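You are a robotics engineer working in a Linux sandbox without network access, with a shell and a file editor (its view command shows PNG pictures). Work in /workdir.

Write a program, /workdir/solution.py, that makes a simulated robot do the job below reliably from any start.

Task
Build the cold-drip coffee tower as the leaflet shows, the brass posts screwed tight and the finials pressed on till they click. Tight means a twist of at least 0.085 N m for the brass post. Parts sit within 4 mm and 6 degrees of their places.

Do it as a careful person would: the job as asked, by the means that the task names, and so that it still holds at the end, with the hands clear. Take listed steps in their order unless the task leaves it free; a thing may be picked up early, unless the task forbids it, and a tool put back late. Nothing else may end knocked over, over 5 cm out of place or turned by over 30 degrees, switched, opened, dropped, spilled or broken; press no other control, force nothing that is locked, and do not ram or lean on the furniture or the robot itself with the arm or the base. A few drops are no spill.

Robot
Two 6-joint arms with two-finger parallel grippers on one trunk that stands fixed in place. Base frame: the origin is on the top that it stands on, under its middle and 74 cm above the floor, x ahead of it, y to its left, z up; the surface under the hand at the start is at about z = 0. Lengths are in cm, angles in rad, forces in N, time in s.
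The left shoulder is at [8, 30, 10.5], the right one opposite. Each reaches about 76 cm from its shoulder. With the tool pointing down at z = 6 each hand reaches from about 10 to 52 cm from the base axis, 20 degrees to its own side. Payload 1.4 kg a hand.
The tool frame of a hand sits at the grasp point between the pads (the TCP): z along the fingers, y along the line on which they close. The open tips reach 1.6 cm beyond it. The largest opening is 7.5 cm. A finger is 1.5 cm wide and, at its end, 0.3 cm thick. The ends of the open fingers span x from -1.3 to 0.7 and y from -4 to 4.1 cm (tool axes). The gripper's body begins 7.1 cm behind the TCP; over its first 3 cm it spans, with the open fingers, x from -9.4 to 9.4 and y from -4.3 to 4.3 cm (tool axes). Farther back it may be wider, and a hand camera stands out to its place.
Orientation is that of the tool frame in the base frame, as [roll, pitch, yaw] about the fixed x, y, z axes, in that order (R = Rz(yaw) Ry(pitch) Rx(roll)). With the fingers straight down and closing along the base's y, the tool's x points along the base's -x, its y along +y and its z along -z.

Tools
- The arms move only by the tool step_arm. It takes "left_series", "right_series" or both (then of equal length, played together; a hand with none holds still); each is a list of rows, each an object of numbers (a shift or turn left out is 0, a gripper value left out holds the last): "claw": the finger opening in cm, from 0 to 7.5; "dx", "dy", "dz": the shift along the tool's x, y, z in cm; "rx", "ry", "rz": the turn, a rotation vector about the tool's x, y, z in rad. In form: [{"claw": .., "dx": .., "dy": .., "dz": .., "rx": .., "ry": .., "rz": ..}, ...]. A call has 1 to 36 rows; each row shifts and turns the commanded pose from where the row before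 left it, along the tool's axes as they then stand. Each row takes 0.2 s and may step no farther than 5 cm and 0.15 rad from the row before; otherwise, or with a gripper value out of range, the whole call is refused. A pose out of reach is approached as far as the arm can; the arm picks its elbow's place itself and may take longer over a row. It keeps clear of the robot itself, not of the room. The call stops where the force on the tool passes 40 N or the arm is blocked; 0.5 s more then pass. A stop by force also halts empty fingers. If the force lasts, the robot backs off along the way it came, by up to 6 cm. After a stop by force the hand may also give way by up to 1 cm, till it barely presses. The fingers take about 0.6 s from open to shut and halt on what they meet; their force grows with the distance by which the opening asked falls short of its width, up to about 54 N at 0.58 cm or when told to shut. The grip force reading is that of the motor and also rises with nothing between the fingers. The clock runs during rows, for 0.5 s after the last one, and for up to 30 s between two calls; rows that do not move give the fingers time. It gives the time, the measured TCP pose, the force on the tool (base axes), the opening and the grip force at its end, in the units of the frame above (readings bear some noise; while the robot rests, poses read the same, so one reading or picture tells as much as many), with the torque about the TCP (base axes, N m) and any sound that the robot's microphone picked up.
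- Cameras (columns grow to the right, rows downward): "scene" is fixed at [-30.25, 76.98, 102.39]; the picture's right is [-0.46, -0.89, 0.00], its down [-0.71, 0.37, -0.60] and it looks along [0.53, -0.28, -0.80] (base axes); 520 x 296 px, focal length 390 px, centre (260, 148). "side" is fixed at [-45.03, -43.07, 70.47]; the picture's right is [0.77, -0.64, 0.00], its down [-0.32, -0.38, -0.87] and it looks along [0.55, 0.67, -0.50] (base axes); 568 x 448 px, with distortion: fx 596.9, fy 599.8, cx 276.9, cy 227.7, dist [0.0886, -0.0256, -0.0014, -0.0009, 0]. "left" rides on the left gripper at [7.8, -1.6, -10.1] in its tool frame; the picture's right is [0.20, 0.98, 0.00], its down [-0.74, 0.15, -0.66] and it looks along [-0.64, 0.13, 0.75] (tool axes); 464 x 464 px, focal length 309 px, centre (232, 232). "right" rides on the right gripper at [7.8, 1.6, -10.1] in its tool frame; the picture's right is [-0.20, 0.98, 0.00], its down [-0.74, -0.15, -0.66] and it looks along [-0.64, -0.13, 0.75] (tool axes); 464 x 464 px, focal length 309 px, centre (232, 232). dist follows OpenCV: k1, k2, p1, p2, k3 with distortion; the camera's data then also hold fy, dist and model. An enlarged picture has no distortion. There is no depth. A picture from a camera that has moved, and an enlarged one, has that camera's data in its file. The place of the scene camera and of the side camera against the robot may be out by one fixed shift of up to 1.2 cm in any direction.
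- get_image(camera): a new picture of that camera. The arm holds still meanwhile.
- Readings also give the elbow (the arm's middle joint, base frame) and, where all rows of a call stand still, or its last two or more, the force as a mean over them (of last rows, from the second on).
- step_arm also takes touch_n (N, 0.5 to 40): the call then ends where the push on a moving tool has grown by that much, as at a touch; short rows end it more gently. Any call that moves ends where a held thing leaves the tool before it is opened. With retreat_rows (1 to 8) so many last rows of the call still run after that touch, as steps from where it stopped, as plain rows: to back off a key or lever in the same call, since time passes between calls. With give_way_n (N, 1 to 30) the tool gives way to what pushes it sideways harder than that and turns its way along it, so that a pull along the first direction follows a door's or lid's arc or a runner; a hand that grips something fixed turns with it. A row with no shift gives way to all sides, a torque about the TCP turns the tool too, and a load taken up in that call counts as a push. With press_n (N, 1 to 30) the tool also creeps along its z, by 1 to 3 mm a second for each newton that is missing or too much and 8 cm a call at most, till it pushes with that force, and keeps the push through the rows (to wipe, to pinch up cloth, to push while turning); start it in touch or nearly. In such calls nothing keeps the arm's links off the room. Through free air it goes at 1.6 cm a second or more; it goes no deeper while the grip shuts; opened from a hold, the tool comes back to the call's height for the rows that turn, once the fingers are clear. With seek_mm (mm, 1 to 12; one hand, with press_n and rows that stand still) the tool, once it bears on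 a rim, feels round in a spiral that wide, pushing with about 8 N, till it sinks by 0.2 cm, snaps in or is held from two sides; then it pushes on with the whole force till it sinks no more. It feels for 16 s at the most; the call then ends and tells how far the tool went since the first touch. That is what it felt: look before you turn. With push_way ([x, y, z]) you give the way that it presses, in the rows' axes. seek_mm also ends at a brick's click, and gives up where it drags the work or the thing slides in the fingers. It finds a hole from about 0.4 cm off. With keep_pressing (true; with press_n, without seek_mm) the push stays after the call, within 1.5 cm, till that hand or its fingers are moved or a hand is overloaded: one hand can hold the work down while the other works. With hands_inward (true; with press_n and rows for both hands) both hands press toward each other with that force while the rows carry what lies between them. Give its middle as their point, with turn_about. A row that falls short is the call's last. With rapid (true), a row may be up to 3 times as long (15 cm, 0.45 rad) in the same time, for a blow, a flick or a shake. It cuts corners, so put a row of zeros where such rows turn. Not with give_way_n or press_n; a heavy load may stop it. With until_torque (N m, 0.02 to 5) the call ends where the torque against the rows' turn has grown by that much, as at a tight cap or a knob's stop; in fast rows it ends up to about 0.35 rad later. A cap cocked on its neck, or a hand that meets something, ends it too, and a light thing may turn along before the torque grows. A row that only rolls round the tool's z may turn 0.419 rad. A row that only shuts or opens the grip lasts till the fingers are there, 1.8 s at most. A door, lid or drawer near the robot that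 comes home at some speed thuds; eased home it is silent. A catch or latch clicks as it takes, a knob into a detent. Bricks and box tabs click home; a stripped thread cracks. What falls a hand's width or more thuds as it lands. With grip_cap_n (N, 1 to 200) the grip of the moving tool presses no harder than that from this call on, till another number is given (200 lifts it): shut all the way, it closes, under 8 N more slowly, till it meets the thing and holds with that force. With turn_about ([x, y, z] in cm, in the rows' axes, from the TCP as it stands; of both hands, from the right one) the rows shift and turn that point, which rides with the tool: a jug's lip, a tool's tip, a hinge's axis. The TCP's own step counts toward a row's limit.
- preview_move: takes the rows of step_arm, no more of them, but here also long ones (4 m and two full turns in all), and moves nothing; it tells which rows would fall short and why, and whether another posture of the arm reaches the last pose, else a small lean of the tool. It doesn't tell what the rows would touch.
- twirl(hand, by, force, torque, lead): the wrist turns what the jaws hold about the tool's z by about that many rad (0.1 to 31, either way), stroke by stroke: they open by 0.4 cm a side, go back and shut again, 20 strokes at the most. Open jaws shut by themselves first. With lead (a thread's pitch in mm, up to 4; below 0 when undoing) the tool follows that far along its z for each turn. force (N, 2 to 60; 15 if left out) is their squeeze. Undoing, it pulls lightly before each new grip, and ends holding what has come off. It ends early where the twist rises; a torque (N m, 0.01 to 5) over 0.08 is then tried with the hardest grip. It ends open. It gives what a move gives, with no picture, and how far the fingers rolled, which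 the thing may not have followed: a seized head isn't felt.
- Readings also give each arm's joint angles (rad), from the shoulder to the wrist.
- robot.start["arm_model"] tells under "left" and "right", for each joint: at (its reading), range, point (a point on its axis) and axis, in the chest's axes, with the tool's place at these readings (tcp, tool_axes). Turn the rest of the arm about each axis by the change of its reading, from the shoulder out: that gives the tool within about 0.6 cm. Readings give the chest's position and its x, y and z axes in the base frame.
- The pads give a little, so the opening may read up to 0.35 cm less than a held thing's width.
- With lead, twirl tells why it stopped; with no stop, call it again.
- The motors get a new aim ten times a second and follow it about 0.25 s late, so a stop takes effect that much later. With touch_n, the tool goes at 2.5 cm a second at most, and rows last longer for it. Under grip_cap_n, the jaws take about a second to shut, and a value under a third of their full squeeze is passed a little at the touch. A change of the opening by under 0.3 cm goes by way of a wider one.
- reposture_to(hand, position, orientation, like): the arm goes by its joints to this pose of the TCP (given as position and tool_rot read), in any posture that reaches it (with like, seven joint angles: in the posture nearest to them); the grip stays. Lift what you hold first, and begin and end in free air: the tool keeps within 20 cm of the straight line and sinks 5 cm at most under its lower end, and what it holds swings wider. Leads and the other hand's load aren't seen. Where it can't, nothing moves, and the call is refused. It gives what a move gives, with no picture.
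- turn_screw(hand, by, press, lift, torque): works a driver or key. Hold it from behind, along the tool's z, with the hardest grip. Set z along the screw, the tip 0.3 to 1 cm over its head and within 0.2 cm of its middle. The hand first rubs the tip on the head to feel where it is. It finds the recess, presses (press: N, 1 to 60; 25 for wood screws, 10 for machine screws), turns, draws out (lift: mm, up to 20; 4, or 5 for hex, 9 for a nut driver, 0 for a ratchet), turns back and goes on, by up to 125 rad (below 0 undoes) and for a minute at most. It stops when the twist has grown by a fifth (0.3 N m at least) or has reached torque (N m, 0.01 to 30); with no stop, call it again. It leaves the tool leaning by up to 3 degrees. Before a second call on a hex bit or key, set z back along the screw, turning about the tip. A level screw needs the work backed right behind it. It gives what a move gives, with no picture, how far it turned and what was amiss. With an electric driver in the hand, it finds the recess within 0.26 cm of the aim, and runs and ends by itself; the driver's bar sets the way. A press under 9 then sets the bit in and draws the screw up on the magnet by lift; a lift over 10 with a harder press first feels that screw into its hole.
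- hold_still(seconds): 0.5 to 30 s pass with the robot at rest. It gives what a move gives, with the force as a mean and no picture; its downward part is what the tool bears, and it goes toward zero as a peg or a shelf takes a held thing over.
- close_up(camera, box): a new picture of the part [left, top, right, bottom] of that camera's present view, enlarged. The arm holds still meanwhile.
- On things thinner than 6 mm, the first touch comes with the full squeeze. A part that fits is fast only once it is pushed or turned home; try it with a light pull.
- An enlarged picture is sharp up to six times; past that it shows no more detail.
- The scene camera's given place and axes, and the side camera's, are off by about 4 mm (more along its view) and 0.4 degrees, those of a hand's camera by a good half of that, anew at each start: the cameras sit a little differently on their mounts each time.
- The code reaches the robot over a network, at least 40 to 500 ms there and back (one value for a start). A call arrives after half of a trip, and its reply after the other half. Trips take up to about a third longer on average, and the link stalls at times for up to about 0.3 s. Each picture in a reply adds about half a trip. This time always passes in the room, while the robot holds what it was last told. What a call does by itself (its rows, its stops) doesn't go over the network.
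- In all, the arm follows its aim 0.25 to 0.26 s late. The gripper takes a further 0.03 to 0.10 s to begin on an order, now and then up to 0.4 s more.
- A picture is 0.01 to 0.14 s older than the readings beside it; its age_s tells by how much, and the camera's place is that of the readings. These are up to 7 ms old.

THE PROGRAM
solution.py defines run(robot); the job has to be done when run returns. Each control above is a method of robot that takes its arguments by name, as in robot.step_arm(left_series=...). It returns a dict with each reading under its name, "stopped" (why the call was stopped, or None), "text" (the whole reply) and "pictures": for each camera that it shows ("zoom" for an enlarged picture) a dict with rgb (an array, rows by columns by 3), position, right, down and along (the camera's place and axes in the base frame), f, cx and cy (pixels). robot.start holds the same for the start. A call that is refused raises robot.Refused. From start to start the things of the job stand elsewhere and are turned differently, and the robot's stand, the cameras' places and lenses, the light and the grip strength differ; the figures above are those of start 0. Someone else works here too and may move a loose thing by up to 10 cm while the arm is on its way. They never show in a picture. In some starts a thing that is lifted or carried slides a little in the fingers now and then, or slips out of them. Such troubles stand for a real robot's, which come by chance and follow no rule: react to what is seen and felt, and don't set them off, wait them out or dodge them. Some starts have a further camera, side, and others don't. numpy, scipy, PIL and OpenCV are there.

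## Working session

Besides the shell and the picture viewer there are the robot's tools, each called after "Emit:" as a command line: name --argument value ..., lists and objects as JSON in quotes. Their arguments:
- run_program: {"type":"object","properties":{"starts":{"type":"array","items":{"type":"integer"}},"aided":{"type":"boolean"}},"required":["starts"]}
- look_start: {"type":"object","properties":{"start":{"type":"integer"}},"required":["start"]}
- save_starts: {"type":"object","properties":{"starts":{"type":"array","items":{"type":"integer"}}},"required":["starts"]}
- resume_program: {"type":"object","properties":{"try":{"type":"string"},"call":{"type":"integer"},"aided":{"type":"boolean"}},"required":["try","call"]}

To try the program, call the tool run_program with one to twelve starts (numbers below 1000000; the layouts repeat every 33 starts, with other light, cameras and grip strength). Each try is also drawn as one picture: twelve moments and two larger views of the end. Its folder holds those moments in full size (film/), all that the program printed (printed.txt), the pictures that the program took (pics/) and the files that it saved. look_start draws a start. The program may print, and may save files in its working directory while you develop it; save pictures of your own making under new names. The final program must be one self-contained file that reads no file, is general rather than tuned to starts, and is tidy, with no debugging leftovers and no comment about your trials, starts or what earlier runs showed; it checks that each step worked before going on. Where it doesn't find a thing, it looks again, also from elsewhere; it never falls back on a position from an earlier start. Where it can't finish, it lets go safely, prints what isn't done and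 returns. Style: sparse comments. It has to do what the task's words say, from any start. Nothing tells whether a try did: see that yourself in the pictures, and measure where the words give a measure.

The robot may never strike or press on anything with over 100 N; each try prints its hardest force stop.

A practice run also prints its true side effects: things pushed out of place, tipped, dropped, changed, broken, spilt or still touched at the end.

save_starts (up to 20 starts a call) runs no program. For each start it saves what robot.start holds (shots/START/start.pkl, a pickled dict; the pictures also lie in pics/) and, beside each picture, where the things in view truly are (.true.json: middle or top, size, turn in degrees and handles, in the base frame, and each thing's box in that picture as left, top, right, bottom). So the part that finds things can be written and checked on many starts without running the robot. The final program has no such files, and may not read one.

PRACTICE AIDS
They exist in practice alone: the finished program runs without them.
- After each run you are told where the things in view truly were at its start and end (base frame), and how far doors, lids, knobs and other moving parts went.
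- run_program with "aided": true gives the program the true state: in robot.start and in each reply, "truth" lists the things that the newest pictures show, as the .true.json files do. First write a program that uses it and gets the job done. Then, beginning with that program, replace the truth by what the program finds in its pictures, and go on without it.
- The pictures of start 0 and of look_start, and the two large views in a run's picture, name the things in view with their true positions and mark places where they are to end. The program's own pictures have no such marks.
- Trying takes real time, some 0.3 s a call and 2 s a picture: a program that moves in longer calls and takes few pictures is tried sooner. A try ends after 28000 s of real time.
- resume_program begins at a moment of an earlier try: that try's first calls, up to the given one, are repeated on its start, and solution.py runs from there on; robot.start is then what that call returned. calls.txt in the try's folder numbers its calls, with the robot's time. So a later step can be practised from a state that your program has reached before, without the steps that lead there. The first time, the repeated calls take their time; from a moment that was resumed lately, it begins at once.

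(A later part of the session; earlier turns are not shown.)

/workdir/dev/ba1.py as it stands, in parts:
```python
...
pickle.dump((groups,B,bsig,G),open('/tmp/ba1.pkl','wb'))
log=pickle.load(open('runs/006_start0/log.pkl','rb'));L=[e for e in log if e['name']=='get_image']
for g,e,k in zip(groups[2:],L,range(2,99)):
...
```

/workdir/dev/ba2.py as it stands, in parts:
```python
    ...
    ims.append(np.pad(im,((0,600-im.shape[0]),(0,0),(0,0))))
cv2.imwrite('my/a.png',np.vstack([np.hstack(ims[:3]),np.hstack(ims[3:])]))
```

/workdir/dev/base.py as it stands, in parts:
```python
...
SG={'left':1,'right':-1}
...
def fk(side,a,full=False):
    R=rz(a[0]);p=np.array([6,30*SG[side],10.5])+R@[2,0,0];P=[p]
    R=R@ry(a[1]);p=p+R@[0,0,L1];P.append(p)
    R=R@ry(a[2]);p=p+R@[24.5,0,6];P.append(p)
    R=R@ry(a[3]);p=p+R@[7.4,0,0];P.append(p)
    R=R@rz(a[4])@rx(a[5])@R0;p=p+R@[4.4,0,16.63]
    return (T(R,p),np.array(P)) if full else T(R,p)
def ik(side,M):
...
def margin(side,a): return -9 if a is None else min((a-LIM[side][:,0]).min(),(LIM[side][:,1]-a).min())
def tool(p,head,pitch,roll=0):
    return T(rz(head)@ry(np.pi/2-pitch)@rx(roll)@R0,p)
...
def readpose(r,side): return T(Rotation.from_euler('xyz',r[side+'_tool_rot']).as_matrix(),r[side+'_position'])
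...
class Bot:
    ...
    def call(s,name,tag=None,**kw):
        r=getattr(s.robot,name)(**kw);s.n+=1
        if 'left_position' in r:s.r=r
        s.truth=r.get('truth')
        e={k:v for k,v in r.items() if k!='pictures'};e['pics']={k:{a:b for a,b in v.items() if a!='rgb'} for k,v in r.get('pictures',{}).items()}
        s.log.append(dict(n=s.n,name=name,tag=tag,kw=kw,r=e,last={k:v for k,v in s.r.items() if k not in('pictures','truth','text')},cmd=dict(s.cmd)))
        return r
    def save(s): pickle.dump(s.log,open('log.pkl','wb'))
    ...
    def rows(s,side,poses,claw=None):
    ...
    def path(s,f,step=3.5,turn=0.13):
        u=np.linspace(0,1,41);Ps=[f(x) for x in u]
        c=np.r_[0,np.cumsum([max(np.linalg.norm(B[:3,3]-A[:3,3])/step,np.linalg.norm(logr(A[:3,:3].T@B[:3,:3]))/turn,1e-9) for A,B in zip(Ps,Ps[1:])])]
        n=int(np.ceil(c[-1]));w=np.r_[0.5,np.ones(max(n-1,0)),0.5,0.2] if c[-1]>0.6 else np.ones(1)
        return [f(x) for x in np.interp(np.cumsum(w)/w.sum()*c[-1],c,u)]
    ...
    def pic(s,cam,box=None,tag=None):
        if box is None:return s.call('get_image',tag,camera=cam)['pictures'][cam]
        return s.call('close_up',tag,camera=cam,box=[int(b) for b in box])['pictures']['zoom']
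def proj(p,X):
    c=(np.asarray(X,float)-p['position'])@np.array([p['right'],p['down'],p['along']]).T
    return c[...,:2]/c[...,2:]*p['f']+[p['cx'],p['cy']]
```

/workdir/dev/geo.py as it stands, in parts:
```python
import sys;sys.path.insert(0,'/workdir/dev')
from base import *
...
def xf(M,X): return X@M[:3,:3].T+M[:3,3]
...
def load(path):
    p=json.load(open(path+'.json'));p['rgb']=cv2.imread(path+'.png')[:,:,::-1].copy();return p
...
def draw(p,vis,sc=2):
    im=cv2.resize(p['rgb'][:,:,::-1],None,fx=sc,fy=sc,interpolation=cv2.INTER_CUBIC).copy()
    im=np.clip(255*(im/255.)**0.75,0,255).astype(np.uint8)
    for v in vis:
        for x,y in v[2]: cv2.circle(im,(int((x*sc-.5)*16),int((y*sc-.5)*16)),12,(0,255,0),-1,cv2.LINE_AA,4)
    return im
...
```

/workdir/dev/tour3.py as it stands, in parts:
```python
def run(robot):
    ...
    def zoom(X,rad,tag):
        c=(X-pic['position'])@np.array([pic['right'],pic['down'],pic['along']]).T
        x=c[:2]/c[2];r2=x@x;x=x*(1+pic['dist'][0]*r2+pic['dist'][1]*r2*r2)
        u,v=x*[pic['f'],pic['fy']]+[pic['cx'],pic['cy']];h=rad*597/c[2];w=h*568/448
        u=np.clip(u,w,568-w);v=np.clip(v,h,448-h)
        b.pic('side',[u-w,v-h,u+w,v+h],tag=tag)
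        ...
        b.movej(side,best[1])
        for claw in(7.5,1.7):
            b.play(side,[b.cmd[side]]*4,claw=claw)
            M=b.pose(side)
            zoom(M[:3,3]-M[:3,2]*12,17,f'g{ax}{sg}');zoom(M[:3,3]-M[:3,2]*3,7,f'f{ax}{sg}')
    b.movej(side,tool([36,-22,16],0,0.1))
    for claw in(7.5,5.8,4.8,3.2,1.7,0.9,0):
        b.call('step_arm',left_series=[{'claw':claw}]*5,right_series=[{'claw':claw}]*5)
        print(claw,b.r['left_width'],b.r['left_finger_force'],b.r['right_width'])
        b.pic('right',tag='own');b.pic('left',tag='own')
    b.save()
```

Emit:
run_program --starts '[0]'

```text
start 0: the program ran to its end; ended at 68 s after 51 calls; force stops 0; side effects: none; picture: runs/008_start0/film.png
truly, at the start (base frame, cm): tall glass beaker middle [45.0, 17.7, 3.7], turned -52.0 degrees; beaker collar middle [9.2, 7.0, 0.9], turned -1.0 degrees; narrow coffee glass middle [24.2, -3.6, 3.3], turned 74.0 degrees; stemmed steel filter middle [36.9, -0.5, 1.9], turned -89.0 degrees; steel drip spreader middle [26.6, 19.1, 0.9], turned -132.0 degrees; wide water glass middle [34.6, 8.7, 3.6], turned -28.0 degrees; wooden water lid middle [20.7, 29.1, 0.9], turned 51.0 degrees; brass drip valve middle [13.1, 60.9, 5.8], turned -75.0 degrees; round deck middle [36.1, 60.1, 1.9], turned -111.0 degrees; round deck middle [42.1, 76.0, 1.9], turned -111.0 degrees; black post middle [14.9, 43.3, 6.3], turned -75.0 degrees; black post middle [13.5, 48.6, 6.3], turned -75.0 degrees; black post middle [12.1, 53.9, 6.3], turned -75.0 degrees; brass post middle [20.3, 44.8, 6.7], turned -75.0 degrees; brass finial middle [35.5, 25.3, 1.1], turned -102.0 degrees; brass post middle [18.9, 50.1, 6.7], turned -75.0 degrees
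truly, at the end (base frame, cm): tall glass beaker middle [45.0, 17.7, 3.7], turned -52.0 degrees; beaker collar middle [9.2, 7.0, 0.9], turned -1.0 degrees; narrow coffee glass middle [24.2, -3.6, 3.3], turned 74.0 degrees; stemmed steel filter middle [36.9, -0.5, 1.9], turned -89.0 degrees; steel drip spreader middle [26.6, 19.1, 0.9], turned -132.0 degrees; wide water glass middle [34.6, 8.7, 3.6], turned -28.0 degrees; wooden water lid middle [20.7, 29.1, 0.9], turned 51.0 degrees; brass drip valve middle [13.1, 60.9, 5.8], turned -75.0 degrees; round deck middle [36.1, 60.1, 1.9], turned -111.0 degrees; round deck middle [42.1, 76.0, 1.9], turned -111.0 degrees; black post middle [14.9, 43.3, 6.3], turned -75.0 degrees; black post middle [13.5, 48.6, 6.3], turned -75.0 degrees; black post middle [12.1, 53.9, 6.3], turned -75.0 degrees; brass post middle [20.3, 44.8, 6.7], turned -75.0 degrees; brass finial middle [35.5, 25.3, 1.1], turned -102.0 degrees; brass post middle [18.9, 50.1, 6.7], turned -75.0 degrees
1 1 0.0782736689612249 [20. 10. 24.]
1 -1 0.16125289225908768 [20. 10. 30.]
0 1 0.17112907362233054 [20. 10. 24.]
0 -1 0.1513783029951019 [20. 10. 30.]
7.5 7.5 0.0 7.5
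5.8 5.79 0.0 5.8
4.8 4.82 0.1 4.8
3.2 3.22 0.0 3.18
1.7 1.71 0.1 1.7
0.9 1.02 0.1 0.99
0 0.01 41.7 0.0
```

```bash
cd /workdir; cat > /tmp/t.py <<'E'
import sys;sys.path.insert(0,'/workdir/dev')
from geo import *
d='runs/008_start0'
log=pickle.load(open(d+'/log.pkl','rb'));fs=sorted(glob.glob(d+'/pics/*zoom.png'))
L=[e for e in log if e['name']=='close_up'];ims=[]
for e,f in zip(L,fs):
    p=load(f[:-4]);M=readpose(e['last'],'right');ax=int(e['tag'][1]);big=e['tag'][0]=='g'
    if big and e['last']['right_width']<5: continue
    s=17 if big else 44;n=600
    a=(np.arange(n)-n/2)/s;z=(np.arange(n)-n+(60 if big else 130))/s
    A,Z=np.meshgrid(a,z);X=np.zeros((n*n,3));X[:,1-ax]=A.ravel();X[:,2]=Z.ravel()
    u=proj(p,xf(M,X)+0).reshape(n,n,2).astype(np.float32)-np.float32([15,16])*p['f']/3600
    im=cv2.remap(p['rgb'][:,:,::-1],u[...,0],u[...,1],cv2.INTER_LINEAR);im=np.clip(255*(im/255.)**0.55,0,255).astype(np.uint8)
    st=4 if big else 1
    for k in range(-32,33,st):
        x=int(n/2+k*s);y=int(n-(60 if big else 130)+k*s)
        cv2.putText(im,str(k),(x-6,12),0,.4,(0,255,255));cv2.putText(im,str(k),(0,y+4),0,.4,(0,255,255))
        for k2 in range(-32,33,st): cv2.circle(im,(x,int(n-(60 if big else 130)+k2*s)),1,(0,0,255) if k==0 or k2==0 else (255,255,0),-1)
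    cv2.putText(im,e['tag']+' w%.1f'%e['last']['right_width'],(450,590),0,.6,(0,255,0));ims.append(im)
print(len(ims))
while len(ims)%3: ims.append(ims[0]*0)
cv2.imwrite('my/a.png',np.vstack([np.hstack(ims[k:k+3]) for k in range(0,len(ims),3)][:3]))
E
python3 /tmp/t.py
```

```text
12
```

View /workdir/my/a.png

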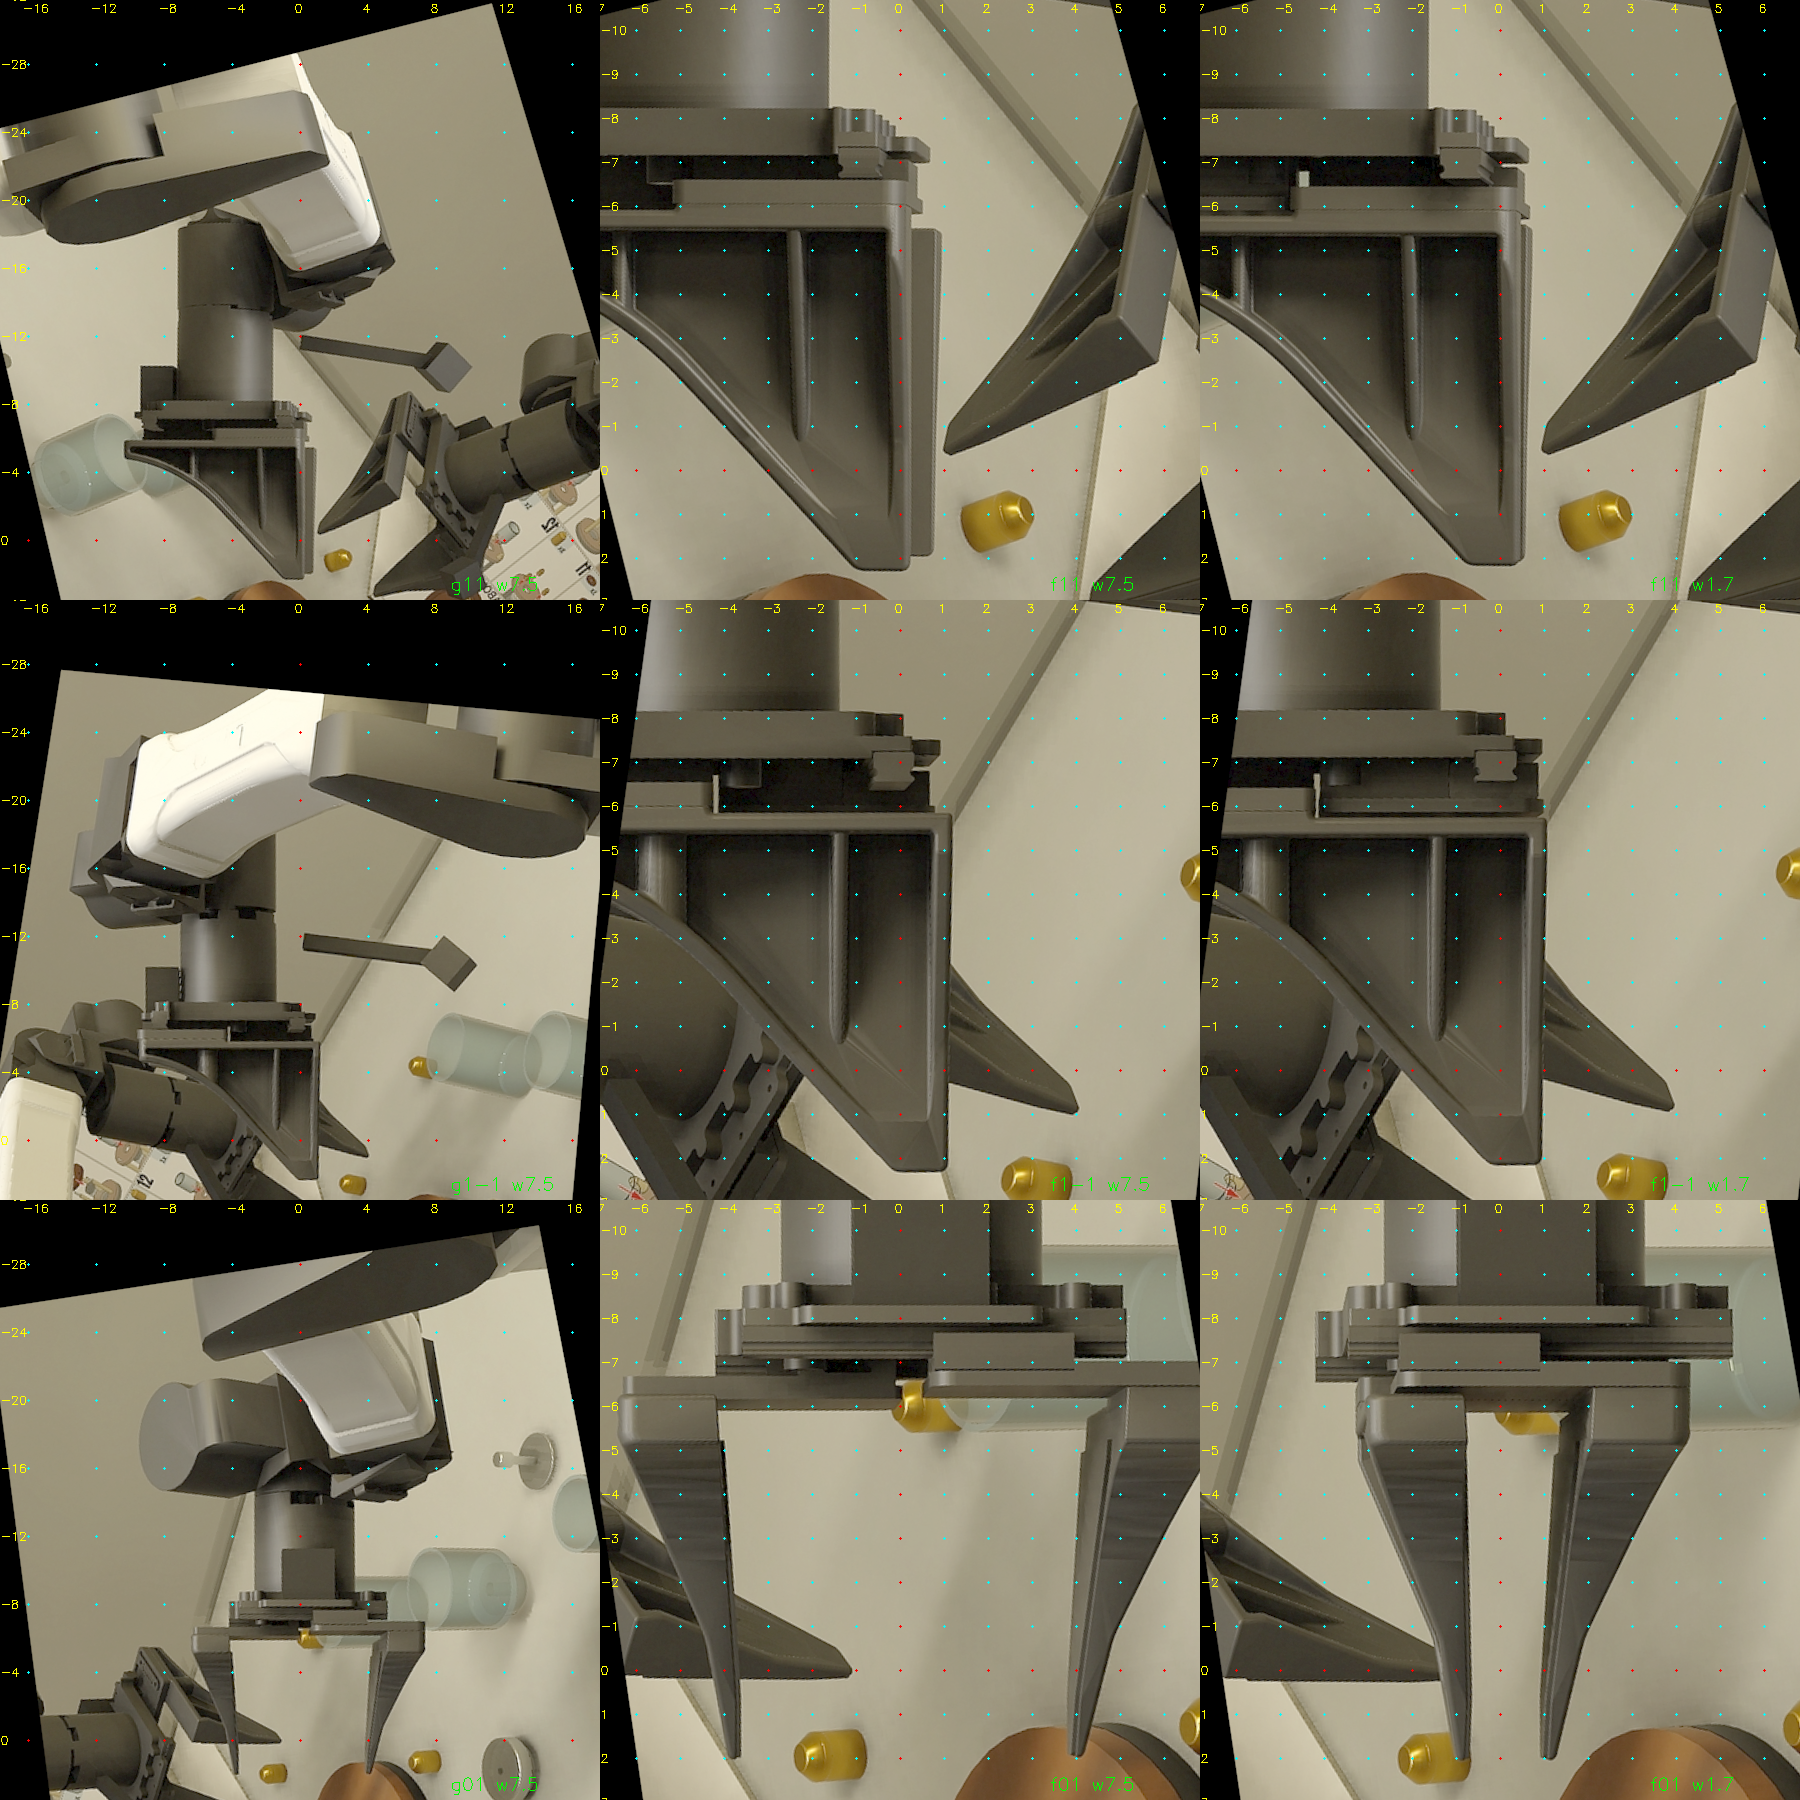

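```bash
cd /workdir; cat > /tmp/t.py <<'E'
import sys;sys.path.insert(0,'/workdir/dev')
from geo import *
d='runs/008_start0'
log=pickle.load(open(d+'/log.pkl','rb'));fs=sorted(glob.glob(d+'/pics/*left.png')+glob.glob(d+'/pics/*right.png'))[2:]
L=[e for e in log if e['name']=='get_image'];ims=[]
def hulls(w):
    out=[]
    for s in(1,-1):
        a=[(x,s*(w/2+y),z) for z,xs,ys in((1.6,(.7,-.6),(0,.3)),(-1.1,(.7,-3.2),(0.05,.8))) for x in xs for y in ys]
        b=[(x,s*(w/2+y),z) for z,xs,ys in((-1.1,(.7,-3.2),(0.05,.8)),(-6.3,(.7,-8.5),(.25,2.7))) for x in xs for y in ys]
        out+=[np.array(a),np.array(b)]
    out.append(np.array([(x,y,z) for x in(1.0,-9.4) for y in(-4.8,4.8) for z in(-6.4,-9)]))
    return out
for k,(e,f) in enumerate(zip(L,fs)):
    if k not in(0,1,4,9,10,13): continue
    side=e['kw']['camera'];p=load(f[:-4]);M=readpose(e['last'],side)
    im=draw(p,[],1.3)
    for h in hulls(e['last'][side+'_width']):
        u=proj(p,xf(M,h))*1.3;cv2.polylines(im,[cv2.convexHull((u*16).astype(np.int32))],True,(0,255,0),1,cv2.LINE_AA,4)
    ims.append(im)
cv2.imwrite('my/a.png',np.vstack([np.hstack(ims[k:k+3]) for k in range(0,len(ims),3)][:3]))
E
python3 /tmp/t.py
```

```text
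(no output)
```

View /workdir/my/a.png

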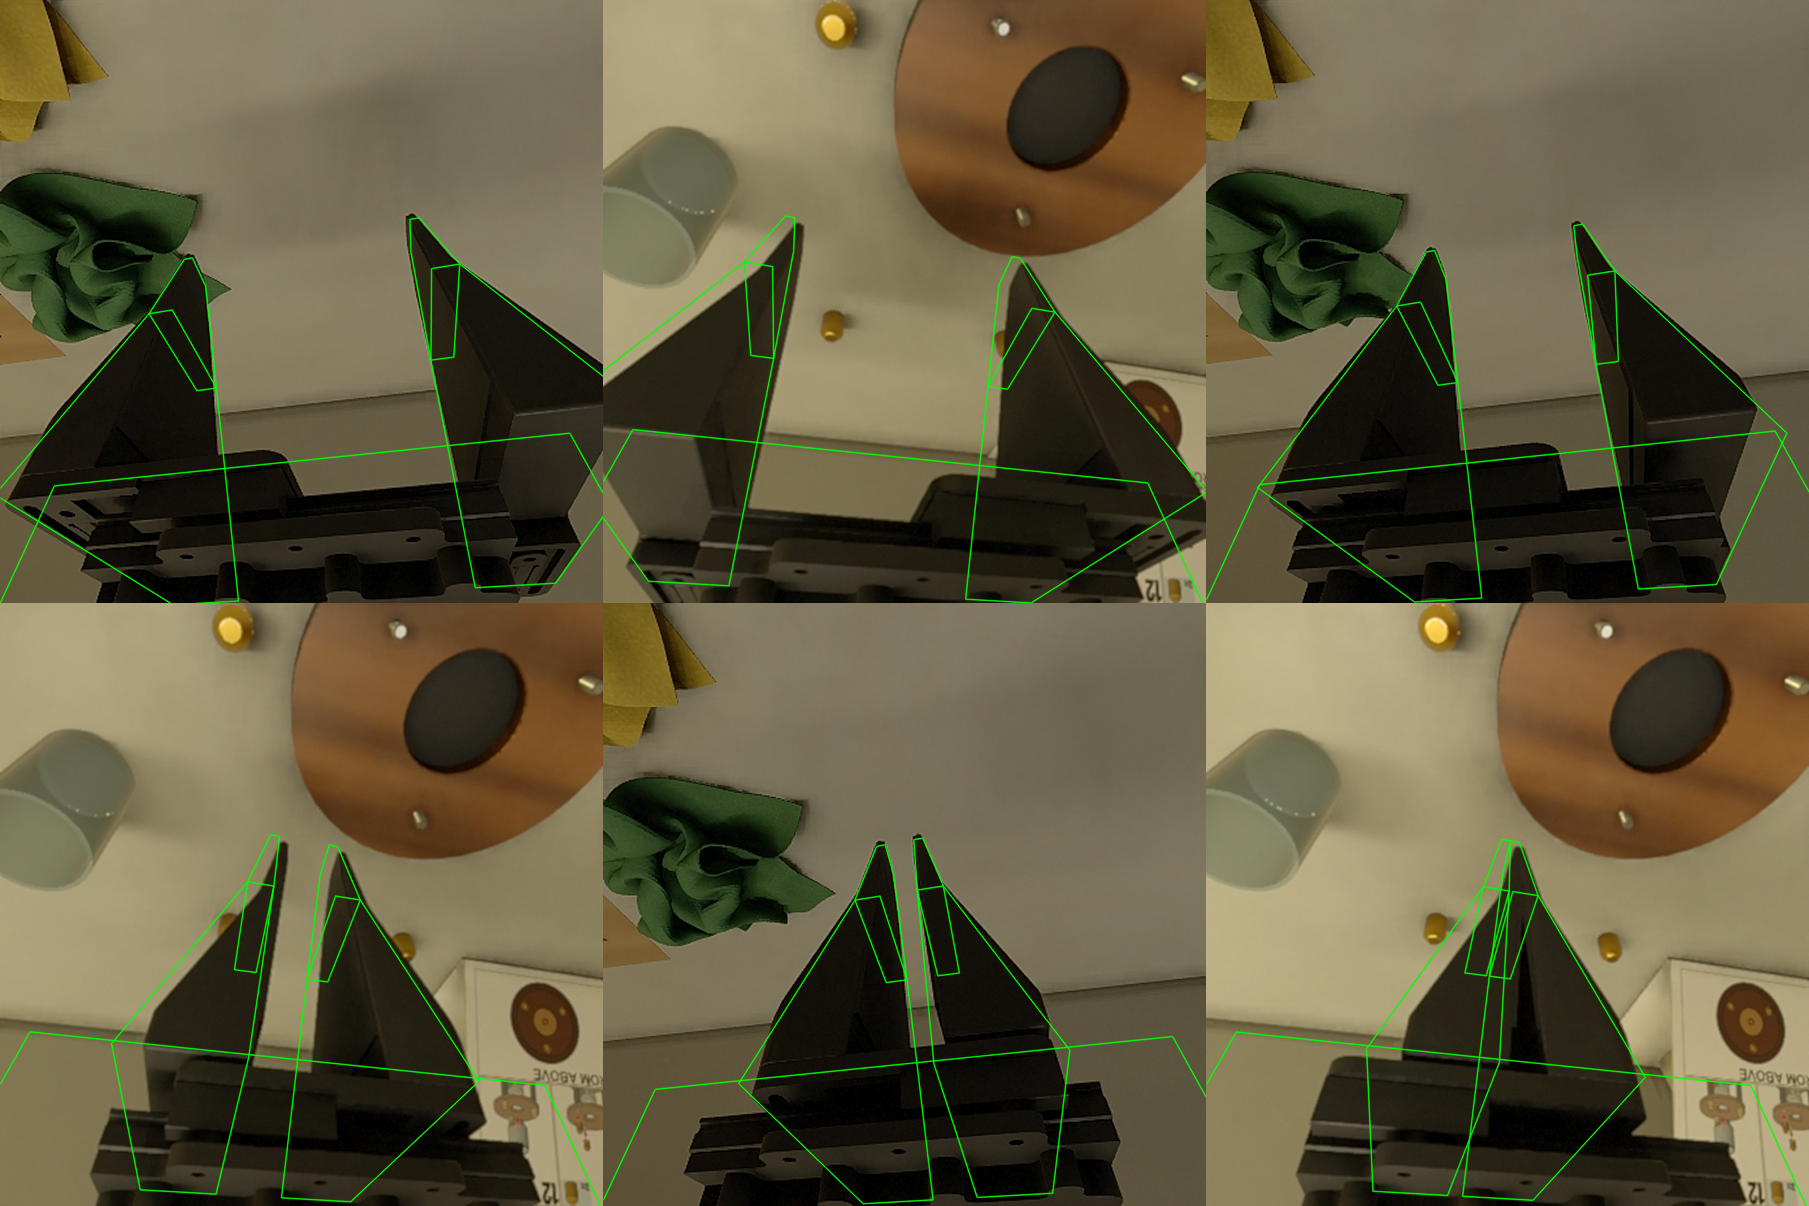

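```bash
cd /workdir; cat > dev/tour4.py <<'E'
def both(b,goal):
    P={}
    for s,M in goal.items():
        a=ik(s,b.cmd[s]);c=ik(s,M);assert margin(s,c)>0,(s,c)
        P[s]=b.path(lambda u:fk(s,a+(c-a)*u))
    n=max(map(len,P.values()))
    r=b.call('step_arm',**{s+'_series':b.rows(s,p+[p[-1]]*(n-len(p))) for s,p in P.items()})
    if r['stopped'] or 'out of reach' in r['text']: print('STOP',r['stopped'],r['text'])
def pol(s,a,r,z,pitch): return tool([6+r*np.cos(np.radians(a)),30*SG[s]+r*np.sin(np.radians(a)),z],np.radians(a),np.radians(pitch))
def run(robot):
    b=Bot(robot)
    up={}
    for s in SG:
        a=ik(s,b.cmd[s]);a[1]-=0.22;up[s]=fk(s,a)
    both(b,up)
    both(b,{'left':pol('left',-5,20,22,20),'right':pol('right',-35,20,22,20)})
    pic=b.pic('scene',tag='scene')
    if 'side' in robot.start['pictures']: b.pic('side',tag='side')
    g=np.array([[x,y,3] for x in range(2,68,5) for y in range(-58,84,5)]);u=proj(pic,g);ok=((u>0)&(u<[520,296])).all(1);u=u[ok]
    d=np.linalg.norm(np.array([35,10,0])-pic['position']);z=np.clip(d/pic['f']/0.13,2,3.5);w,h=520/z,296/z
    lo=np.maximum(u.min(0)-5,0);hi=np.minimum(u.max(0)+5,[520,296])
    for y in np.linspace(lo[1],hi[1]-h,int(np.ceil((hi[1]-lo[1]-h)/(h*.8)))+1):
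        v=u[(u[:,1]>y)&(u[:,1]<y+h)];l=max(v[:,0].min()-5,0);r=min(v[:,0].max()+5,520);l=min(l,520-w)
        for x in np.linspace(l,max(r-w,l),int(np.ceil(max(r-l-w,0)/(w*.85)))+1): b.pic('scene',[x,y,x+w,y+h],tag='tile')
    for (al,ar),(r,z,p) in [((-5,-35),(20,22,20)),((30,0),(20,22,20)),((30,0),(17,16.5,0)),((-15,35),(17,16.5,0)),((-60,-40),(17,16.5,0)),((-75,35),(20,22,20)),((-40,70),(20,22,20))]:
        both(b,{'left':pol('left',al,r,z,p),'right':pol('right',ar,r,z,p)})
        b.pic('left',tag='hand');b.pic('right',tag='hand')
    b.call('step_arm',left_series=[{'claw':1.7}]*5,right_series=[{'claw':1.7}]*5)
    b.pic('left',tag='own');b.pic('right',tag='own')
    b.save()
E
cat dev/base.py dev/tour4.py > solution.py
```

```text
(no output)
```

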